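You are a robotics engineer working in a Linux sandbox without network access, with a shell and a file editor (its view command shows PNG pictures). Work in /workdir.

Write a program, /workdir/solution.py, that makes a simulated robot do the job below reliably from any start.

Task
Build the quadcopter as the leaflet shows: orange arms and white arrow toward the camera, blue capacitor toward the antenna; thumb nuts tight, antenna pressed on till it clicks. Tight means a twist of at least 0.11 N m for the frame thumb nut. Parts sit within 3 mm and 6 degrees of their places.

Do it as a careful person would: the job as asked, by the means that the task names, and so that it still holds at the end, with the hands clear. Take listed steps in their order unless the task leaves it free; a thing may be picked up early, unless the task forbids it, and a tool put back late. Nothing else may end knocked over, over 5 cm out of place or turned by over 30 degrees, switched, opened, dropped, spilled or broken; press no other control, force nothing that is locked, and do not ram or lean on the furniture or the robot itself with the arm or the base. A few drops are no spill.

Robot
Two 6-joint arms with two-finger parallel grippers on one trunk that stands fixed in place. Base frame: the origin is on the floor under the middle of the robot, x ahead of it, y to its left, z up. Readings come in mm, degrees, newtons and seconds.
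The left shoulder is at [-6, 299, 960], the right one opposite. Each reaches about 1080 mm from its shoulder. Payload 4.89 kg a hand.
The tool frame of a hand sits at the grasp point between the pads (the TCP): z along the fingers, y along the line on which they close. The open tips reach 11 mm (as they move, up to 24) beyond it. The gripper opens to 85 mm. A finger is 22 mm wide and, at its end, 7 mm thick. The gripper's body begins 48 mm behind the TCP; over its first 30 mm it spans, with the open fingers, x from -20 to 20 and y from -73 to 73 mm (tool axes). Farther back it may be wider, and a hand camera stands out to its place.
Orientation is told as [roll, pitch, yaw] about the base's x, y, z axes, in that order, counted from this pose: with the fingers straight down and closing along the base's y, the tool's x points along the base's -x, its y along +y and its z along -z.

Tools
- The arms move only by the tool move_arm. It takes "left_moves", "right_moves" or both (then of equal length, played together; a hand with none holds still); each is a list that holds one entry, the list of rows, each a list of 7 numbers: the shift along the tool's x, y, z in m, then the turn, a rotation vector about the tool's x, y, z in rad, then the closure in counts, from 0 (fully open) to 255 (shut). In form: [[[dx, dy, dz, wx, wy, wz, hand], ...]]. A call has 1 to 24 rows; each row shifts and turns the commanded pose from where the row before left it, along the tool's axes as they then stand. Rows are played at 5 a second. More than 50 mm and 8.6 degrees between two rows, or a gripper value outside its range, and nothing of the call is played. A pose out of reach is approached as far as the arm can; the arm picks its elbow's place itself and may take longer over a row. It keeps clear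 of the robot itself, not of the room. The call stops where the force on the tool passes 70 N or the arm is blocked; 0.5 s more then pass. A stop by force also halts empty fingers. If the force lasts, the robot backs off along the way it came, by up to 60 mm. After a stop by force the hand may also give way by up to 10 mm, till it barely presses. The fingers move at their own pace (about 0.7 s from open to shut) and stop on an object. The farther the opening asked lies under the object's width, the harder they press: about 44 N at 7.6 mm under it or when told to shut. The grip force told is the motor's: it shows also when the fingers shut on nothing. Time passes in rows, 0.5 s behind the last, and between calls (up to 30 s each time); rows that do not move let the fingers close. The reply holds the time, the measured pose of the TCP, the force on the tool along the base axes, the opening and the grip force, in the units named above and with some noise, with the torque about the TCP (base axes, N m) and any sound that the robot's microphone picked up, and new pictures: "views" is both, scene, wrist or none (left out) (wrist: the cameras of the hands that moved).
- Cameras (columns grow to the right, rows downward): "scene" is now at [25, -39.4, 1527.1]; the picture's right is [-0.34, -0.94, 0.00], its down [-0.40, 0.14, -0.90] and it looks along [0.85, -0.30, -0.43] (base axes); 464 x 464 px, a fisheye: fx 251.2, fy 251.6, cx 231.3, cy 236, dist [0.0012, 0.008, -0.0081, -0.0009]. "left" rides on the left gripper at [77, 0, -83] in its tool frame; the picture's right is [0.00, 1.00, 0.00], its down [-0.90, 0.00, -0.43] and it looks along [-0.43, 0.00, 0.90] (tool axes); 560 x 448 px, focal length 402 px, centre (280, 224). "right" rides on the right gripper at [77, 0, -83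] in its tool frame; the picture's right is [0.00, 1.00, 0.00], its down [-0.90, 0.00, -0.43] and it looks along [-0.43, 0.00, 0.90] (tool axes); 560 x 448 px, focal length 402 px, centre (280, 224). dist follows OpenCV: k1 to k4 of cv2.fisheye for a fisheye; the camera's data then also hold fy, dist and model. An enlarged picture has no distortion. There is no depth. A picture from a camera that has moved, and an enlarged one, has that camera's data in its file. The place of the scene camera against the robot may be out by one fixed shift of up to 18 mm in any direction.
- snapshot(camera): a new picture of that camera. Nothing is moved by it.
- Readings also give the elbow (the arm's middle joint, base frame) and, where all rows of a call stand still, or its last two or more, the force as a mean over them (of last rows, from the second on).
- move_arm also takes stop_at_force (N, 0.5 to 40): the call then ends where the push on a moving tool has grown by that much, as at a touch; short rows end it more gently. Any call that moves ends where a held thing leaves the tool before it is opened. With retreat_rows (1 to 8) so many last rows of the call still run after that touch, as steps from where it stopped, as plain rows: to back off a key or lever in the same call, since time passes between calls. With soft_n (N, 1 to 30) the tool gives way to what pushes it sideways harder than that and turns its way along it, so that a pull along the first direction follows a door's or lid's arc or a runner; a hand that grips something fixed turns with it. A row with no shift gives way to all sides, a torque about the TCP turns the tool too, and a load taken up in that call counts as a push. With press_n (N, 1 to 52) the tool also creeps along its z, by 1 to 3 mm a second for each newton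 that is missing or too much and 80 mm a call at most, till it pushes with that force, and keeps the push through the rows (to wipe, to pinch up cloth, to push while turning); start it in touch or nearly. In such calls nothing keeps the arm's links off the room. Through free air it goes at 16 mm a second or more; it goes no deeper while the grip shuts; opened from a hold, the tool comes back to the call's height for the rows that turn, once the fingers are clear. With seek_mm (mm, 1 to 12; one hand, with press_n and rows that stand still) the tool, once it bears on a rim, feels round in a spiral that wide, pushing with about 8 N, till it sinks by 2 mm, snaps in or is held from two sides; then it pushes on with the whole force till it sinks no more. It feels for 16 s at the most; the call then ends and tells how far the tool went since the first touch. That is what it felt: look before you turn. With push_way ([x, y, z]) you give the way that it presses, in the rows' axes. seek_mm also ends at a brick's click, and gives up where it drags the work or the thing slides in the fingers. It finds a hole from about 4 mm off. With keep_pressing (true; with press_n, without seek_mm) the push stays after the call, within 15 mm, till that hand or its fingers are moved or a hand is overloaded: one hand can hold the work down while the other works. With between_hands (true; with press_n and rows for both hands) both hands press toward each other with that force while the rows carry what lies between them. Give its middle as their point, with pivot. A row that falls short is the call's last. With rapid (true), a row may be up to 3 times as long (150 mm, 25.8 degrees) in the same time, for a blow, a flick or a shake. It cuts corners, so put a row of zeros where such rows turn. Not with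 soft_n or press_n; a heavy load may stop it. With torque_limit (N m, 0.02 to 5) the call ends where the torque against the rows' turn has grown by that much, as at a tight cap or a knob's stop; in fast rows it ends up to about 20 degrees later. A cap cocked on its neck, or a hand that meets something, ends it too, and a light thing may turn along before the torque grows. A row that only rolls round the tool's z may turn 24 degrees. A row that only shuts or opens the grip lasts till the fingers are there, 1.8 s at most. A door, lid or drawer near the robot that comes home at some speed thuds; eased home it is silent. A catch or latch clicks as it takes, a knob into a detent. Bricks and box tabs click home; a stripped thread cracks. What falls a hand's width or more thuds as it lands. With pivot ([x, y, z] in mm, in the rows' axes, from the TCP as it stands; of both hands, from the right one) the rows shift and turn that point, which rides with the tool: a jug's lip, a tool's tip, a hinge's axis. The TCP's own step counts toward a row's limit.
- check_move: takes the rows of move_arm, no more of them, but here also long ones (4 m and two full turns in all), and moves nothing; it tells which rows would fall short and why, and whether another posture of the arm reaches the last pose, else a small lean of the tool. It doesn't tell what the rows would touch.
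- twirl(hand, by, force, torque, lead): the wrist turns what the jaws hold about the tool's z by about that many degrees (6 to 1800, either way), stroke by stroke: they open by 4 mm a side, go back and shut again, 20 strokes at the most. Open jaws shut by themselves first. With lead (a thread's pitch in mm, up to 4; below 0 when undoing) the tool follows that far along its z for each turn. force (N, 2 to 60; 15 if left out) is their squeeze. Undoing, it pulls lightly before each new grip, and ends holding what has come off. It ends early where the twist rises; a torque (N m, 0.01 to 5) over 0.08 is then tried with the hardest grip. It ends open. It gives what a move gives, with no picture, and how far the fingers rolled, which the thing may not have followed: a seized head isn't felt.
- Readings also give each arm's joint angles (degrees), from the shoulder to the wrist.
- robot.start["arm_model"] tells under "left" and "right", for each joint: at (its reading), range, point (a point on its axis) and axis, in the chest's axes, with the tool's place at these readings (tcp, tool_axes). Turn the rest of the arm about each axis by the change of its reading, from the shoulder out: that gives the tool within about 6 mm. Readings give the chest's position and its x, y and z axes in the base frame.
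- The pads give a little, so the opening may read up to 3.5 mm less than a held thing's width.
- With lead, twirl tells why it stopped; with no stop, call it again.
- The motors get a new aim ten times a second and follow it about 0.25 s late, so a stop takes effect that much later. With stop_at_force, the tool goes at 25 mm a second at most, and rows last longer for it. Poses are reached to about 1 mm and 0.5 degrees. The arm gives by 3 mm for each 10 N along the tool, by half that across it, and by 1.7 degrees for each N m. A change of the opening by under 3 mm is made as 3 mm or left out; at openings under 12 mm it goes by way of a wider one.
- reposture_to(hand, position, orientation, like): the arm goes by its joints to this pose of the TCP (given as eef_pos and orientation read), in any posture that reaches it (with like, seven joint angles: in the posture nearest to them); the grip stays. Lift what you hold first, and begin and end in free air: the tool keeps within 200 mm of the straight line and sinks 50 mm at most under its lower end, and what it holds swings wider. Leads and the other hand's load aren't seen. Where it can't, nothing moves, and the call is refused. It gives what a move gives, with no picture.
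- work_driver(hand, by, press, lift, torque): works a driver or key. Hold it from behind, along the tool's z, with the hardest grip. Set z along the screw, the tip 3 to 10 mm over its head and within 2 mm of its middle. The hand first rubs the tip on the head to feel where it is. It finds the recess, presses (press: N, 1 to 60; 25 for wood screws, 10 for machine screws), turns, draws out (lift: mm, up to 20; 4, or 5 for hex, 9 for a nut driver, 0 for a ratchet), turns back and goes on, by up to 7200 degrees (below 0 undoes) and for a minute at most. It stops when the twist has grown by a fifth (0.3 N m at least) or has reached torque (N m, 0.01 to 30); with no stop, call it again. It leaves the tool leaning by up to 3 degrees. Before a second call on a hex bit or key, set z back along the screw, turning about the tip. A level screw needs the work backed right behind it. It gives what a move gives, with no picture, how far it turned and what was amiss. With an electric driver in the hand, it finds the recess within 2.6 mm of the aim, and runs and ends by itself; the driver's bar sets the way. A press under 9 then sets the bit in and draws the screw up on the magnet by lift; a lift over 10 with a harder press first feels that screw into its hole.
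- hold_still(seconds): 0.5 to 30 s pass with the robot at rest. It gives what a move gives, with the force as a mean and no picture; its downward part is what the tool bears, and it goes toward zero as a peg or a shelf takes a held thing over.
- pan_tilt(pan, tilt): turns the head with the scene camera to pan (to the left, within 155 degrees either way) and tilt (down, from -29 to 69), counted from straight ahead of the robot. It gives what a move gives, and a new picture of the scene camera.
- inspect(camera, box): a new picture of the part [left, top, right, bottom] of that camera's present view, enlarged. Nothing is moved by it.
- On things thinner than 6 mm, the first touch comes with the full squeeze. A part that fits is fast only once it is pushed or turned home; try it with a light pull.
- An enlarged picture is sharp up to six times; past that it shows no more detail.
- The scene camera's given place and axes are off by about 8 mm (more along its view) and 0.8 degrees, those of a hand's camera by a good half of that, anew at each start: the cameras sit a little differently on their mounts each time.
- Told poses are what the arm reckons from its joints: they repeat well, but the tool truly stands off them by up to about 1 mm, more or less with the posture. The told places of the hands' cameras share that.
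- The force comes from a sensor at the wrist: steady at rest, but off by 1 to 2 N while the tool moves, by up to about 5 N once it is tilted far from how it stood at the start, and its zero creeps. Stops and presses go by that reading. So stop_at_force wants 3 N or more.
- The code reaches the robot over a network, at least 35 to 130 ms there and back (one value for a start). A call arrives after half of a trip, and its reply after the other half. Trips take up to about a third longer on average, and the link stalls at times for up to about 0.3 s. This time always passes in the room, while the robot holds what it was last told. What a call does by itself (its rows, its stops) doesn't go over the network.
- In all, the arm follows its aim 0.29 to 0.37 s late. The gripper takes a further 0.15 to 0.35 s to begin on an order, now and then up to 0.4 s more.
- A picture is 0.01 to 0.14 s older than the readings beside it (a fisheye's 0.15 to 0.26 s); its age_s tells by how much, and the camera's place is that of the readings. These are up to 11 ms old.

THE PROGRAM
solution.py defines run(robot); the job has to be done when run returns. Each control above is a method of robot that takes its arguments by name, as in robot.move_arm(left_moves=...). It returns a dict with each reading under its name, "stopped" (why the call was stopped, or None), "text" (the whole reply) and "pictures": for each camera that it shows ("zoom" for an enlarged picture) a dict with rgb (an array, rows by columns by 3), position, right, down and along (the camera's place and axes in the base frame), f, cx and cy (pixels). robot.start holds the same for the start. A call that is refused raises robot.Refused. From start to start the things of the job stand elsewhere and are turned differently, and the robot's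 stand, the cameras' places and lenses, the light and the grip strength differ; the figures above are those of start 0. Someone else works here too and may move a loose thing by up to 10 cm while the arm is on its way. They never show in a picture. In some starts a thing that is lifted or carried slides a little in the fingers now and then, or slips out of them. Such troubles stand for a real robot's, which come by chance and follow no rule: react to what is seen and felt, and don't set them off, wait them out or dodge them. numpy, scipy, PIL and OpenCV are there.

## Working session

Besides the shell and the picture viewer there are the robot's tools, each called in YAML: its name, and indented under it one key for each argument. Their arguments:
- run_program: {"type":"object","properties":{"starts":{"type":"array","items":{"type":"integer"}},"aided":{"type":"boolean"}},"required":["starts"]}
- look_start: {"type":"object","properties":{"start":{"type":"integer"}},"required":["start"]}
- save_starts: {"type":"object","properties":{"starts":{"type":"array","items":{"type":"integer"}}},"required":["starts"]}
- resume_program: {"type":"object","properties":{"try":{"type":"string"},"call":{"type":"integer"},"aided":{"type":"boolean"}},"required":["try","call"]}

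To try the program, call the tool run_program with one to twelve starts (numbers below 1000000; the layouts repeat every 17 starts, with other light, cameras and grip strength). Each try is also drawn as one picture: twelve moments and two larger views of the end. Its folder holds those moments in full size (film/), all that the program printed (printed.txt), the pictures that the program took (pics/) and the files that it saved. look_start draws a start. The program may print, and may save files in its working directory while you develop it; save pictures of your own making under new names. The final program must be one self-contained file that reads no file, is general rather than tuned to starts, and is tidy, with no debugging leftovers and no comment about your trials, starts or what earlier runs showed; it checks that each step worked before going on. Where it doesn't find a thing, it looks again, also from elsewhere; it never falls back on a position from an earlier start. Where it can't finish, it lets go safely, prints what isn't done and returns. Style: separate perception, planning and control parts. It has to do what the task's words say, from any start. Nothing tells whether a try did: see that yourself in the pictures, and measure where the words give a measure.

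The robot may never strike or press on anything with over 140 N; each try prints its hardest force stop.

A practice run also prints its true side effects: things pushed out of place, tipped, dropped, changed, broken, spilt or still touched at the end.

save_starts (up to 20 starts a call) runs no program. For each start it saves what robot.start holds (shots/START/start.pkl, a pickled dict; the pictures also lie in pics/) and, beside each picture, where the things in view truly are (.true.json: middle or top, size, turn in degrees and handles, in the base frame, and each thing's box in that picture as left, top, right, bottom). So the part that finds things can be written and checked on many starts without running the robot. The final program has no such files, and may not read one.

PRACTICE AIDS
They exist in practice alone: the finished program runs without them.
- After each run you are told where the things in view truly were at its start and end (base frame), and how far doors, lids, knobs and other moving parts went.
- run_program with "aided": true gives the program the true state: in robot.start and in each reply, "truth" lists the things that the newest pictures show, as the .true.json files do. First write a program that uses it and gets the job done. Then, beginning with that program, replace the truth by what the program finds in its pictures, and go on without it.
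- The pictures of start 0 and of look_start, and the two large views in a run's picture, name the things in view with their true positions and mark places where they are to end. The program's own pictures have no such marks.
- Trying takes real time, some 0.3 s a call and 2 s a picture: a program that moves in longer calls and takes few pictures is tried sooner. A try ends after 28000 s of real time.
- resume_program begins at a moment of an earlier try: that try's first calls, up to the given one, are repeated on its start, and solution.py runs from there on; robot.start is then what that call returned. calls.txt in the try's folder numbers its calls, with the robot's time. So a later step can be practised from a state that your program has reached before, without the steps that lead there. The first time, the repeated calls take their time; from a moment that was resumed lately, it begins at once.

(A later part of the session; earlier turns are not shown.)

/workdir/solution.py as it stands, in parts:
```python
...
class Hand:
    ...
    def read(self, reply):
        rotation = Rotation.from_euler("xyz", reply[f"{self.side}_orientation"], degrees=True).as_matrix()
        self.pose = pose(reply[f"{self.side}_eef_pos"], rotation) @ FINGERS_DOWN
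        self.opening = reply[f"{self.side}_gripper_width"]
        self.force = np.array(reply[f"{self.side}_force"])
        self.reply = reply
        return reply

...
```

```bash
cd /workdir && cat src/f_planning.py src/g_control.py src/h_job.py dev/devtools.py dev/x1.py dev/draw.py dev/m.py
```

```text
class Relief:
    """The heights of what stands on the bench, on a grid of 1 mm. Hands and parts come down from above."""

    CORNER = np.array([350.0, -1150.0])
    SIZE = np.array([1100, 1850])

    def __init__(self, bodies):
        self.heights = np.full(self.SIZE, TABLE_Z, np.float32)
        for body in bodies:
            points = place(body.pose, body.shape.skin)
            np.maximum.at(self.heights, self.cells(points), points[:, 2].astype(np.float32))
        self.widened = {}

    def cells(self, points):
        cells = np.clip(np.rint(points[..., :2] - self.CORNER).astype(int), 0, self.SIZE - 1)
        return cells[..., 0], cells[..., 1]

    def height(self, points, margin):
        """The top of whatever lies within the margin of each point, seen from above."""
        if margin not in self.widened:
            disc = cv2.getStructuringElement(cv2.MORPH_ELLIPSE, (2 * margin + 1,) * 2)
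            self.widened[margin] = cv2.dilate(self.heights, disc)
        return self.widened[margin][self.cells(points)]

    def gap(self, frames, points, margin):
        """For each frame, how far these points of it stay above everything."""
        world = points @ frames[:, :3, :3].transpose(0, 2, 1) + frames[:, None, :3, 3]
        return (world[..., 2] - self.height(world, margin)).min(1)


@lru_cache(maxsize=None)
def hand_skin(width, play):
    """Points on the pads as they close on this width from play mm a side, and on the rest of the hand."""
    pieces = hand_pieces(min(width + 2 * play, FULLY_OPEN), width)
    return (np.vstack([piece.surface(3.0) for piece in pieces[:2]]),
            np.vstack([piece.surface(14.0) for piece in pieces[2:]]))


GRIP_PLAYS = {5.0: 0.0, 2.5: 1.0}     # how far the pads stand off a part before they close, and the cost of each
RELEASE_PLAY = 2.5
LIFT = 80.0


def stance_costs(kinematics, relief, tools, width, play):
    """What it costs for the hand to come down to each of these poses; infinite where it cannot."""
    pads, rest = hand_skin(width, play)
    gap = relief.gap(tools, pads, 2)
    costs = np.where(gap > 0.5, np.maximum(1.5 - gap, 0) + 1.2 * (relief.gap(tools, pads, 4) < 0.5), np.inf)
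    free = np.flatnonzero(np.isfinite(costs))
    if len(free):
        angles, reached = kinematics.solve(tools[free])
        reached &= kinematics.reaches(shift(z=LIFT) @ tools[free]) & (relief.gap(tools[free], rest, 9) > 2)
        reached &= -tools[free, 2, 2] > np.cos(np.radians(55))
        strain = (angles[:, 5] / 170) ** 2 * 0.6 + np.maximum(40 - angles[:, kinematics.ELBOW], 0) / 25
        costs[free] += np.where(reached, strain, np.inf)
    return costs


@dataclass
class Stance:
    """A way for a hand to hold a part that is at a given pose."""
    cost: float
    turn: np.ndarray    # of the part's turns, the one in whose frame the grip is taken
    play: float


def best_stance(kinematics, relief, kind, part_pose, grip, plays):
    tools = part_pose @ np.array(kind.turns) @ grip.tool
    best = Stance(np.inf, np.eye(4), 0.0)
    for play, extra in plays.items():
        if extra < best.cost:
            costs = stance_costs(kinematics, relief, tools, grip.width, play) + extra
            if costs.min() < best.cost:
                best = Stance(costs.min(), kind.turns[costs.argmin()], play)
    return best


@dataclass
class Transfer:
    """One hand takes a part with a grip and brings it to a goal, in the frame in which it was gripped."""
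    cost: float
    hand: object
    grip: Grip
    start: Stance
    goal: np.ndarray


def plan_transfer(hand, relief, kind, start, goal, grip_list=None):
    """The cheapest way to bring a part from start to goal without letting go of it, or None."""
    best = None
    for grip in sorted(grip_list or kind.grips, key=lambda grip: grip.cost):
        if best and grip.cost >= best.cost:
            break
        taking = best_stance(hand.kinematics, relief, kind, start, grip, GRIP_PLAYS)
        if np.isfinite(taking.cost):
            leaving = best_stance(hand.kinematics, relief, kind, goal, grip, {RELEASE_PLAY: 0.0})
            cost = grip.cost + taking.cost + leaving.cost
            if cost < (best.cost if best else np.inf):
                best = Transfer(cost, hand, grip, taking, goal @ leaving.turn)
    return best


# ======================================================================================================
# Control
# ======================================================================================================

MAX_ROWS = 24
SHUT = 255


class Trouble(Exception):
    """A step did not go as planned."""


class Hand:
    """One arm with its gripper and its camera."""

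    def __init__(self, robot, side):
        self.robot, self.side = robot, side
        chest = pose(robot.start["chest position"], np.array(robot.start["chest axes"]).T)
        self.kinematics = Kinematics(robot.start["arm_model"][side], chest)
        self.eye = Eye()
        self.read(robot.start)
        self.aim = self.pose
        self.closure = 0

    def read(self, reply):
        rotation = Rotation.from_euler("xyz", reply[f"{self.side}_orientation"], degrees=True).as_matrix()
        self.pose = pose(reply[f"{self.side}_eef_pos"], rotation) @ FINGERS_DOWN
        self.opening = reply[f"{self.side}_gripper_width"]
        self.force = np.array(reply[f"{self.side}_force"])
        self.reply = reply
        return reply

    def row(self, step):
        return [*map(float, step[:3, 3] / 1000), *map(float, to_vector(step)), self.closure]

    def play(self, rows, **options):
        """Plays the rows; tells why they were cut short, or None."""
        for first in range(0, len(rows), MAX_ROWS):
            moves = {f"{self.side}_moves": [rows[first:first + MAX_ROWS]]}
            reply = self.read(self.robot.move_arm(**moves, **options))
            if reply["stopped"]:
                self.aim = self.pose
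                return reply["stopped"]
        return None

    def follow(self, waypoints, stride=45.0, **options):
        """Moves through the poses in rows no longer than stride; tells why it stopped, or None."""
        rows, previous = [], self.aim
        for waypoint in waypoints:
            count = int(max(distance(previous, waypoint) / stride, angle_between(previous, waypoint) / 8)) + 1
            poses = [blend(previous, waypoint, k / count) for k in range(count + 1)]
            rows += [self.row(inverse(a) @ b) for a, b in zip(poses, poses[1:])]
            previous = waypoint
        self.aim = previous
        stopped = self.play(rows, **options)
        if distance(self.aim, self.pose) > 4 or angle_between(self.aim, self.pose) > 2:
            self.wait()
            if distance(self.aim, self.pose) > 4 or angle_between(self.aim, self.pose) > 2:
                self.aim = self.pose
                return stopped or "the arm fell short"
        return stopped

    def move(self, waypoints, stride=45.0):
        """Moves through free air."""
        stopped = self.follow(waypoints, stride)
        if stopped:
            raise Trouble(f"the {self.side} arm was stopped: {stopped}")

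    def feel(self, goal, stride, force):
        """Moves toward the goal till something is touched; tells whether something was."""
        return self.follow([goal], stride, stop_at_force=force) is not None

    def wait(self, seconds=0.5):
        self.read(self.robot.hold_still(seconds=seconds))

    def settle(self):
        """Lets the arm come to rest, and takes the aim from where it then stands."""
        self.wait()
        self.aim = self.pose

    def set_opening(self, opening):
        self.closure = int(np.clip(round(SHUT * (1 - opening / FULLY_OPEN)), 0, SHUT))
        self.play([self.row(np.eye(4))])

    def body(self):
        return Body(Shape(hand_pieces(self.opening)[:4]), self.pose)

    def wide_view(self):
        return View(self.robot.snapshot(camera=self.side)["pictures"][self.side], self.eye, self.body())

    def close_view(self, points, border=10):
        """An enlarged picture of the part of the camera's view that holds these points."""
        local = place(inverse(self.pose @ CAMERA_MOUNT @ self.eye.error), points)
        pixels = np.clip(PICTURE / 2 + FOCAL * local[:, :2] / np.maximum(local[:, 2:], 1), 0, PICTURE)
        low, high = pixels.min(0) - border, pixels.max(0) + border
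        size = PICTURE * np.clip(((high - low) / PICTURE).max(), 0.2, 1.0)
        corner = np.clip((low + high - size) / 2, 0, PICTURE - size)
        window = [int(round(value)) for value in (*corner, *(corner + size))]
        return View(self.robot.inspect(camera=self.side, box=window)["pictures"]["zoom"], self.eye, self.body())


# ======================================================================================================
# The job
# ======================================================================================================

PARKED = {"left": shift(500, 420, 1020) @ FINGERS_DOWN, "right": shift(500, -520, 1020) @ FINGERS_DOWN}
CLEAR_HEIGHT = TABLE_Z + 98     # above the tallest thing on the bench
HOVER = 4.0


@dataclass
class Load:
    """A part in a hand."""
    part: Part
    grip: Grip
    in_hand: np.ndarray     # the part's pose in the tool frame

    def tool_for(self, part_pose):
        return part_pose @ inverse(self.in_hand)


class Job:

    def __init__(self, robot):
        self.robot = robot
        self.left, self.right = Hand(robot, "left"), Hand(robot, "right")
        self.bench = Bench()

    def travel(self, hand, goal, load=None):
        """Goes up, across and down to the goal, with the other hand out of the way."""
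        other = self.left if hand is self.right else self.right
        if distance(other.pose, PARKED[other.side]) > 10:
            self.cross(other, PARKED[other.side])
        self.cross(hand, goal, load)

    @staticmethod
    def cross(hand, goal, load=None):
        points = [piece.vertices for piece in hand_pieces(hand.opening)]
        points = np.vstack(points + ([place(load.in_hand, load.part.shape.vertices)] if load else []))
        start, end = (raised(frame, max(0.0, CLEAR_HEIGHT - place(frame, points)[:, 2].min()))
                      for frame in (hand.aim, goal))
        hand.move([start, *hand.kinematics.route(start, end), goal])

    def take(self, part, transfer):
        hand, grip = transfer.hand, transfer.grip
        part.pose = part.pose @ transfer.start.turn
        others = self.bench.bodies(but=[part])
        tool = part.pose @ grip.tool
        asides = [raised(tool, LIFT) @ shift(y=y) for y in (50, -50, 0)]
        self.travel(hand, asides[int(np.argmax(hand.kinematics.reaches(asides)))])
        hand.set_opening(FULLY_OPEN)
        hand.settle()
        views = [hand.close_view(part.vertices(), 25)]
        part.pose = fit_body(part, views, belief((4, 4, 1), (3, 3, 5)), (3, 1.5, 0.8), others).pose
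        hand.move([raised(part.pose @ grip.tool, 55)])
        hand.settle()
        views.append(hand.close_view(part.vertices()))
        small = part.kind in (NUT, STANDOFF, ANTENNA)
        fit = fit_body(part.at(levelled(part.pose) if small else part.pose), views, belief((4, 4, 1), (0.05, 0.05, 1) if small else (3, 3, 5)), (1.5, 0.8, 0.5), others)
        part.pose = fit.pose
        log("take", part.kind.name, fmt(fit.pose), fit.support, fit.length, "grip", fmte(inverse(FINGERS_DOWN) @ grip.tool), transfer.cost)  #dev
        show("take", views, [part], others)  #dev
        hand.set_opening(grip.width + 2 * transfer.start.play)
        tool = part.pose @ grip.tool
        touched = hand.feel(tool, 5, 4)
        log(" down", touched, fmte(inverse(tool) @ hand.pose), hand.force)  #dev
        hand.set_opening(0)
        log(" shut", hand.opening, fmte(inverse(tool) @ hand.pose), hand.force)  #dev
        load = Load(part, grip, inverse(grip.tool))
        hand.move([raised(hand.aim, 30)], 15)
        hand.settle()
        self.measure_load(hand, load)
        return load

    def measure_load(self, hand, load):
        part = load.part
        part.pose = hand.pose @ load.in_hand
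        view = hand.close_view(part.vertices())
        fit = fit_body(part, [view], belief((0.7, 0.4, 0.4), (0.5, 1.5, 0.5), hand.pose), (1.5, 0.8, 0.5))
        part.pose = fit.pose
        load.in_hand = inverse(hand.pose) @ fit.pose
        log(" held", hand.opening, fmte(load.in_hand @ load.grip.tool), fit.support, fit.length, hand.force)  #dev
        show("held", [view], [part], hand=True)  #dev

    def let_go(self, hand, load):
        load.part.pose = hand.pose @ load.in_hand
        hand.set_opening(load.grip.width + 2 * RELEASE_PLAY)
        hand.move([raised(hand.aim, 25)], 10)

    def set_down(self, hand, load, goal):
        tool = load.tool_for(goal)
        self.travel(hand, raised(tool, 12), load)
        hand.move([raised(tool, 3)])
        touched = hand.feel(raised(tool, -3), 1, 3)
        log(" set", touched, fmte(inverse(tool) @ hand.pose), hand.force)  #dev
        self.let_go(hand, load)

    def measure_drone(self, hand, load=None):
        bench = self.bench
        view = hand.close_view(place(bench.plate.pose, BOTTOM_PLATE.vertices))
        held = [load.part.at(hand.pose @ load.in_hand)] if load else []
        fit = fit_body(bench.drone(), [view], belief((4, 4, 0.3), (0.1, 0.1, 4)), (4, 2, 1, 0.5), held)
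        log(" drone", fmt(fit.pose), fmte(inverse(bench.plate.pose) @ fit.pose), fit.support, fit.length)  #dev
        bench.plate.pose = fit.pose
        show("drone", [view], [bench.drone()], held)  #dev

    def insert(self, load, seat):
        hand, bench, part = self.right, self.bench, load.part
        slide = part.kind.slide

        def tool_at(height):
            return raised(load.tool_for(levelled(bench.plate.pose) @ seat), height)

        above = max(slide + HOVER, STUD_TOP + 8 - seat[2, 3]) + 25
        asides = [tool_at(above) @ shift(y=y) for y in (65, -65, 0)]
        self.travel(hand, asides[int(np.argmax(hand.kinematics.reaches(asides)))], load)
        hand.settle()
        self.measure_drone(hand, load)
        hand.move([tool_at(above), tool_at(slide + HOVER)], 25)
        for _ in range(2):
            hand.settle()
            part.pose = hand.pose @ load.in_hand
            target = place(bench.plate.pose @ seat, part.shape.vertices)
            view = hand.close_view(np.vstack([part.vertices(), target]), 50)
            drone, held = fit_bodies([bench.drone(), part], [view], [belief((0.5, 0.5, 0.2), (0.1, 0.1, 0.3)),
                                     belief((0.5, 0.3, 0.3), (0.3, 0.7, 0.3), hand.pose)], (1.2, 0.7, 0.5))
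            log(" hover drone", fmte(inverse(bench.plate.pose) @ drone.pose), drone.support, drone.length, "part", fmte(inverse(hand.pose) @ held.pose @ inverse(load.in_hand)), held.support, held.length)  #dev
            bench.plate.pose, load.in_hand = drone.pose, inverse(hand.pose) @ held.pose
            show("hover", [view], [bench.drone(), part.at(held.pose)])  #dev
            hand.move([tool_at(slide + HOVER)])
            if distance(hand.aim, view.hand.pose) < 0.6:
                break
        for height, stride in ((slide - 3, 1), (2.5, 3), (-2, 1)):
            touched = hand.feel(tool_at(height), stride, 5)
            log(" feel", height, touched, "at", hand.pose[2, 3] - tool_at(0)[2, 3], fmte(inverse(tool_at(0)) @ hand.pose), hand.force)  #dev
            if touched:
                break
        return hand.pose[2, 3] - tool_at(0)[2, 3]


# ---------------- development tools ----------------
import time as _time, pickle as _pickle
DEV={'n':0,'save':True,'t0':_time.time(),'robot':None}
def fmt(T): return '(%.2f %.2f %.2f y%.2f l%.2f)'%(*T[:3,3],heading(T),lean(T))
def fmte(E): return '[%.2f %.2f %.2f | %.2f %.2f %.2f]'%(*E[:3,3],*np.degrees(to_vector(E)))
def log(*a):
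    r=DEV['robot']; print('#%d'%(r.n if r else 0),*[('%.2f'%x if isinstance(x,(float,np.floating)) else x) for x in a],flush=True)
def overlay(view,bodies,others=(),scale=1,reach=1.0,hand=False,gamma=0.75):
    im=(255*(np.clip(view.rgb,0,255)/255)**gamma).astype(np.uint8)
    im=cv2.resize(im,None,fx=scale,fy=scale,interpolation=cv2.INTER_CUBIC)
    P=lambda p:tuple(int(round(x)) for x in ((p+0.5)*scale-0.5)*16)
    for b in bodies:
        c=expected_contour(view,b,[o for o in list(bodies)+list(others) if o is not b],spacing=4)
        if not len(c.points): continue
        t,f,cl=find_edges(view,b.pose,c,reach); m,_,_,ps=edge_terms(view,b.pose,c,t)
        for p,ff,mm,s in zip(view.project(place(b.pose,c.points)),f,m,ps):
            col=(255,0,255) if not ff else ((0,255,0) if abs(mm)<2.5*np.hypot(.12,.4*s) else (255,255,0))
            cv2.circle(im,P(p),14,col,-1,cv2.LINE_AA,4)
    if hand:
        for pc in view.hand.pieces:
            h=cv2.convexHull(np.clip(view.project(place(view.hand.pose,pc.vertices))*scale,-2e4,2e4).astype(np.int32)); cv2.polylines(im,[h],True,(0,255,255),1)
    return im
def show(tag,views,bodies,others=(),hand=False):
    if not DEV['save']: return
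    r=DEV['robot']
    for i,v in enumerate(views):
        cv2.imwrite('o%04d_%s%d.jpg'%(r.n if r else 0,tag,i),overlay(v,bodies,others,hand=hand)[::-1,::-1,::-1])
class Spy:
    def __init__(s,robot):
        s.r=robot; s.start=robot.start; s.Refused=robot.Refused; s.n=0; DEV['robot']=s; s.f=open('replies.pkl','wb'); s.truth={}; s.keep('start',{},robot.start)
    def keep(s,name,kw,r):
        r=dict(r); r['pictures']={k:{**p,'rgb':cv2.imencode('.png',p['rgb'])[1]} for k,p in (r.get('pictures') or {}).items()}
        _pickle.dump((name,kw,r),s.f); s.f.flush()
    def __getattr__(s,name):
        def call(**kw):
            r=getattr(s.r,name)(**kw); s.n+=1; s.keep(name,kw,r); return r
        return call
NAMES={'bottom plate':BOTTOM_PLATE,'orange motor arm':ORANGE_ARM,'teal motor arm':TEAL_ARM,'standoff':STANDOFF,'clamp plate':CLAMP_PLATE,'speed controller board':SPEED_CONTROLLER,'flight controller board':FLIGHT_CONTROLLER,'nose camera':NOSE_CAMERA,'top plate':TOP_PLATE,'frame thumb nut':NUT,'tail antenna':ANTENNA}
TR=[('bottom plate',908,-248,767,100),('orange motor arm',727,145,763,55),('standoff',761,-511,758,0),('orange motor arm',883,-1,769,-91),('standoff',860,-616,758,0),('teal motor arm',833,0,769,-91),('standoff',736,-604,754,0),('teal motor arm',933,-2,769,-91),('standoff',802,-575,758,0),('clamp plate',781,-703,770,-147),('speed controller board',885,-487,749,-90),('nose camera',811,126,757,-91),('top plate',866,-691,755,-2),('frame thumb nut',791,-475,750,0),('frame thumb nut',897,-588,750,0),('tail antenna',897,129,780,0),('flight controller board',943,-493,748,-90),('frame thumb nut',1038,-538,746,0),('frame thumb nut',985,-580,746,0)]
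def setup(job):
    b=job.bench
    job.right.eye.error=pose((0.95,-3.05,10.27),from_vector(np.radians([-0.093,-0.463,0.185]))); job.right.eye.gains=np.array([78/118/.735,1,97/118/.787])
    job.left.eye.error=pose((-1.4,-0.45,-5.6),from_vector(np.radians([-0.125,0.23,0]))); job.left.eye.gains=np.array([78/118/.62,1,97/118/.86])
    b.fixtures=[Body(ARM_TRAY,shift(851,37.5,740)@turn('z',-.83)),Body(PLATE_TRAY,shift(861.5,-585.3,740))]
    for n,x,y,z,w in TR:
        k=NAMES[n]; p=Part(k,shift(x,y,z)@turn('z',w)@shift(*-k.centre))
        if k is BOTTOM_PLATE: b.plate=p
        else: b.loose.append(p)
def run(robot):
    robot=Spy(robot); job=Job(robot); setup(job); b=job.bench; R=job.right
    goal=shift(845,-270,740)@turn('z',90)
    t=plan_transfer(R,Relief(b.bodies([b.plate])),BOTTOM_PLATE,b.plate.pose,goal)
    job.set_down(R,job.take(b.plate,t),t.goal)
    R.move([raised(R.aim,70)]); R.set_opening(85); job.measure_drone(R)
    for kind,seat in LEAFLET_STEPS[:14]:
        plans=[(plan_transfer(R,Relief(b.bodies([p])),kind,p.pose,b.plate.pose@seat),p) for p in b.loose if p.kind is kind]
        ok=[x for x in plans if x[0] and x[0].cost<(4 if 'arm' in kind.name else 99)]
        if not ok:
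            p=plans[0][1]; rel=Relief(b.bodies([p]))
            g=shift(783,50,755)@turn('z',-91) if 'arm' in kind.name else shift(785,-50,744)@turn('z',-90)
            t=plan_transfer(job.left,rel,kind,p.pose,g); job.set_down(job.left,job.take(p,t),t.goal)
            ok=[(plan_transfer(R,rel,kind,p.pose,b.plate.pose@seat),p)]
        t,p=min(ok,key=lambda x:x[0].cost)
        seat=inverse(b.plate.pose)@t.goal
        load=job.take(p,t); h=job.insert(load,seat)
        _pickle.dump(([(q.kind.name,q.pose) for q in b.loose],b.plate.pose,load.in_hand,seat),open('state.pkl','wb'))
        if kind is NUT: return
        if h>2.5: log('FAILED'); return
        job.let_go(R,load); b.add_to_drone(p,seat)
import numpy as np,cv2,pickle,glob,time,json
from lib import *
DEV['save']=False
def tile(ims,out,cols=3,rot=True):
    ims=[i[::-1,::-1] if rot else i for i in ims]
    h=max(i.shape[0] for i in ims); w=max(i.shape[1] for i in ims); cols=min(cols,len(ims))
    W=np.zeros((h*((len(ims)+cols-1)//cols),w*cols,3),np.uint8)
    for k,i in enumerate(ims): W[k//cols*h:k//cols*h+i.shape[0],k%cols*w:k%cols*w+i.shape[1]]=i
    cv2.imwrite(out,W[...,::-1])
DOWN=FINGERS_DOWN
def toolpose(p,o): return pose(p,Rotation.from_euler('xyz',o,degrees=True).as_matrix())@DOWN
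def replies(run,pics=True):
    f=open(glob.glob('/workdir/runs/%s*/replies.pkl'%run)[0],'rb'); out=[]
    while True:
        try: n,kw,r=pickle.load(f)
        except Exception: return out
        if pics:
            for p in r['pictures'].values(): p['rgb']=cv2.imdecode(p['rgb'],1)
        out.append((n,kw,r))
import sys,glob,cv2,numpy as np
# m.py run cols scale patterns...
d=glob.glob('/workdir/runs/%s*'%sys.argv[1])[0]; cols=int(sys.argv[2]); sc=float(sys.argv[3])
fs=[f for p in sys.argv[4:] for f in sorted(glob.glob(d+'/'+p))]
ims=[]
for f in fs:
    i=cv2.imread(f)
    if f.endswith('png') and 'scene' not in f and 'film' not in f: i=i[::-1,::-1].copy()
    i=cv2.resize(i,None,fx=sc,fy=sc,interpolation=cv2.INTER_AREA); cv2.putText(i,f.split('/')[-1][:-4],(3,14),0,0.5,(0,255,255),1); ims.append(i)
h=max(i.shape[0] for i in ims); w=max(i.shape[1] for i in ims); cols=min(cols,len(ims))
W=np.zeros((h*((len(ims)+cols-1)//cols),w*cols,3),np.uint8)
for k,i in enumerate(ims): W[k//cols*h:k//cols*h+i.shape[0],k%cols*w:k%cols*w+i.shape[1]]=i
cv2.imwrite('/workdir/pics/a.png',W); print(len(ims),W.shape)
```

View /workdir/start0/pics/000_scene.png

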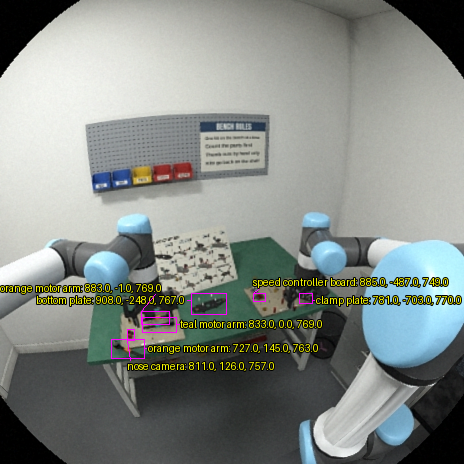

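```bash
cd /workdir && ls runs/ && ls runs/004_start0 runs/004_start0/pics && head -c 1500 runs/004_start0/truth.json; echo; cat runs/004_start0/calls.txt | cut -c1-200; cat show_truth.py; cat dev/explore_lib.py
```

```text
002_start0
003_start0
004_start0
004_start1
004_start2
004_start3
004_start4
004_start5
004_start6
004_start7
004_start8
005_start10
005_start11
005_start12
005_start13
005_start14
005_start15
005_start16
005_start9
006_start0
007_start0
008_start0
runs/004_start0:
calls.txt
film
film.png
pics
printed.txt
solution.py
truth.json

runs/004_start0/pics:
000_left.json
000_left.png
000_right.json
000_right.png
000_scene.json
000_scene.png
001_left.json
001_left.png
002_right.json
002_right.png
003_zoom.json
003_zoom.png
004_zoom.json
004_zoom.png
005_zoom.json
005_zoom.png
007_zoom.json
007_zoom.png
008_zoom.json
008_zoom.png
009_zoom.json
009_zoom.png
010_zoom.json
010_zoom.png
011_zoom.json
011_zoom.png
013_right.json
013_right.png
013_scene.json
013_scene.png
[{"name": "bottom plate", "centre": [908.0, -248.0, 767.0], "size": [171.0, 58.0, 55.0], "yaw": 100.0, "tilt": 0, "foot_top_z": [740.0, 795.0]}, {"name": "orange motor arm", "centre": [727.0, 145.0, 763.0], "size": [140.0, 28.0, 49.0], "yaw": 55.0, "tilt": 3, "foot_top_z": [735.0, 791.0]}, {"name": "standoff", "centre": [761.0, -511.0, 758.0], "size": [10.0, 10.0, 28.0], "yaw": 23.0, "tilt": 0, "foot_top_z": [744.0, 772.0]}, {"name": "orange motor arm", "centre": [883.0, -1.0, 769.0], "size": [140.0, 28.0, 49.0], "yaw": -91.0, "tilt": 0, "foot_top_z": [744.0, 793.0]}, {"name": "standoff", "centre": [860.0, -616.0, 758.0], "size": [10.0, 10.0, 28.0], "yaw": 143.0, "tilt": 0, "foot_top_z": [744.0, 772.0]}, {"name": "teal motor arm", "centre": [833.0, 0.0, 769.0], "size": [140.0, 28.0, 49.0], "yaw":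 -91.0, "tilt": 0, "foot_top_z": [744.0, 793.0]}, {"name": "standoff", "centre": [736.0, -604.0, 754.0], "size": [10.0, 10.0, 28.0], "yaw": 167.0, "tilt": 0, "foot_top_z": [740.0, 768.0]}, {"name": "teal motor arm", "centre": [933.0, -2.0, 769.0], "size": [140.0, 28.0, 49.0], "yaw": -91.0, "tilt": 0, "foot_top_z": [744.0, 793.0]}, {"name": "standoff", "centre": [802.0, -575.0, 758.0], "size": [10.0, 10.0, 28.0], "yaw": 1.0, "tilt": 0, "foot_top_z": [744.0, 772.0]}, {"name": "clamp plate", "centre": [781.0, -703.0, 770.0], "size": [82.0, 58.0, 24.0], "yaw": -147.0, "tilt": 5, "foot_top_z": [754.0, 786.0]}, {"name": "speed controller board", "centre": [885.0, -487.0, 749.0], "size": [59
1 2.0 s move_arm
2 4.7 s move_arm
3 4.8 s inspect
4 5.0 s inspect
5 5.0 s inspect
6 5.1 s inspect
7 5.2 s inspect
8 5.3 s inspect
9 5.5 s inspect
10 5.5 s inspect
11 8.1 s move_arm
12 10.5 s move_arm
import json,sys,pickle
for s in sys.argv[1:]:
    th={}
    order=[]
    for c in ['scene','right','left']:
        d=json.load(open(f'shots/{s}/pics/000_{c}.true.json'))
        for t in d['things']:
            k=(t['name'],tuple(t['centre']))
            if k not in th: th[k]=t
    p=pickle.load(open(f'shots/{s}/start.pkl','rb'))
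    print('== start',s,p['left_eef_pos'],p['right_eef_pos'],p['left_orientation'],p['right_orientation'],p['head pan, tilt'],p['chest position'], p['pictures']['left']['f'],p['pictures']['right']['f'])
    for k in sorted(th):
        t=th[k]; print('  %-24s'%t['name'],t['centre'],t['size'],'yaw',t['yaw'],'tilt',t['tilt'],t['foot_top_z'],{a:b for a,b in t.items() if a not in('name','centre','size','yaw','tilt','foot_top_z','box')} or '')
import numpy as np, json, pickle
from scipy.spatial.transform import Rotation as Rot
from PIL import Image
R0=np.diag([-1.,1.,-1.])
def ori2R(o): return Rot.from_euler('xyz',o,degrees=True).as_matrix()@R0
def R2ori(R): return Rot.from_matrix(R@R0).as_euler('xyz',degrees=True)
class Arm:
    def __init__(s,robot,side):
        s.r=robot; s.side=side; s.last=robot.start; s.grip=0
        s.p=np.array(robot.start[side+'_eef_pos'],float); s.R=ori2R(robot.start[side+'_orientation'])
    def rows(s,p,R,grip=None,step=45,ang=8):
        g=s.grip if grip is None else grip
        rv=Rot.from_matrix(s.R.T@R).as_rotvec()
        n=int(max(1,np.ceil(np.linalg.norm(p-s.p)/step),np.ceil(np.degrees(np.linalg.norm(rv))/ang)))
        out=[];Rc=s.R
        for i in range(n):
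            d=Rc.T@(p-s.p)/n/1000
            out.append([*map(float,d),*map(float,rv/n),int(g)])
            Rc=Rc@Rot.from_rotvec(rv/n).as_matrix()
        return out
    def go(s,p,o,grip=None,step=45,**kw):
        p=np.array(p,float); R=ori2R(o) if np.shape(o)==(3,) else o
        rows=s.rows(p,R,grip,step)
        if grip is not None: s.grip=grip
        for i in range(0,len(rows),24):
            k=dict(kw)
            if i+24<len(rows): k.pop('views',None)
            r=s.r.move_arm(**{s.side+'_moves':[rows[i:i+24]]},**k)
        s.p=p; s.R=R; s.last=r
        if r['stopped']:
            print('STOPPED',r['stopped']); s.p=np.array(r[s.side+'_eef_pos'],float); s.R=ori2R(r[s.side+'_orientation'])
        return r
    def look(s,target,dist,tilt,yaw,**kw):
        # camera looks at target from dist, tilt = angle of view from straight down, toward yaw
        R=ori2R([0,-(tilt-25.5),yaw])
        al=R@np.array([-0.43,0,0.903])
        p=np.array(target)-al*dist-R@np.array([77,0,-83.])
        return s.go(p,R,**kw)
def save(pic,name):
    Image.fromarray(pic['rgb']).save(name+'.png')
    pickle.dump(pic,open(name+'.pkl','wb'))
```

```bash
cd /workdir && python3 - <<'E'
import cv2,glob,numpy as np,json
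ims=[]
for s in [0,1,3,6,7,9]:
    d=glob.glob(f'runs/00[45]_start{s}')[0]
    a=[cv2.imread(d+'/pics/001_left.png')[::-1,::-1],cv2.imread(d+'/pics/002_right.png')[::-1,::-1]]
    ims.append(np.hstack(a))
W=np.vstack([np.hstack(ims[i:i+2]) for i in (0,2,4)])
cv2.imwrite('pics/a.png',cv2.resize(W,None,fx=0.85,fy=0.85,interpolation=cv2.INTER_AREA))
print(open('runs/004_start0/pics/002_right.json').read())
print(open('runs/004_start0/solution.py').read()[-1500:])
E
```

```text
{"position": [750.9, -542.6, 1195.9], "right": [0.0023, 1.0, -0.0022], "down": [0.9923, -0.002, 0.1241], "along": [0.1241, -0.0024, -0.9923], "f": 401.5, "cx": 280.0, "cy": 224.0, "age_s": 0.126}

        rows=s.rows(p,R,grip,step)
        if grip is not None: s.grip=grip
        for i in range(0,len(rows),24):
            k=dict(kw)
            if i+24<len(rows): k.pop('views',None)
            r=s.r.move_arm(**{s.side+'_moves':[rows[i:i+24]]},**k)
        s.p=p; s.R=R; s.last=r
        if r['stopped']:
            print('STOPPED',r['stopped']); s.p=np.array(r[s.side+'_eef_pos'],float); s.R=ori2R(r[s.side+'_orientation'])
        return r
    def look(s,target,dist,tilt,yaw,**kw):
        # camera looks at target from dist, tilt = angle of view from straight down, toward yaw
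        R=ori2R([0,-(tilt-25.5),yaw])
        al=R@np.array([-0.43,0,0.903])
        p=np.array(target)-al*dist-R@np.array([77,0,-83.])
        return s.go(p,R,**kw)
def save(pic,name):
    Image.fromarray(pic['rgb']).save(name+'.png')
    pickle.dump(pic,open(name+'.pkl','wb'))
def run(robot):
    L=Arm(robot,'left'); R=Arm(robot,'right')
    T={}
    def note(r):
        for t in r.get('truth') or []: T[(t['name'],tuple(t['centre']))]=t
    note(robot.start)
    r=L.look([840,110,740],480,3,0,views='wrist'); note(r)
    r=R.look([840,-560,740],480,3,0,views='wrist'); note(r)
    for b in [[50,20,330,244],[230,20,510,244],[50,200,330,424],[230,200,510,424]]:
        note(robot.inspect(camera='left',box=b)); note(robot.inspect(camera='right',box=b))
    r=L.go([600,350,1100],[0,0,0])
    r=R.look([840,-240,740],480,3,0,views='both'); note(r)
    json.dump(list(T.values()),open('truth.json','w'))
```

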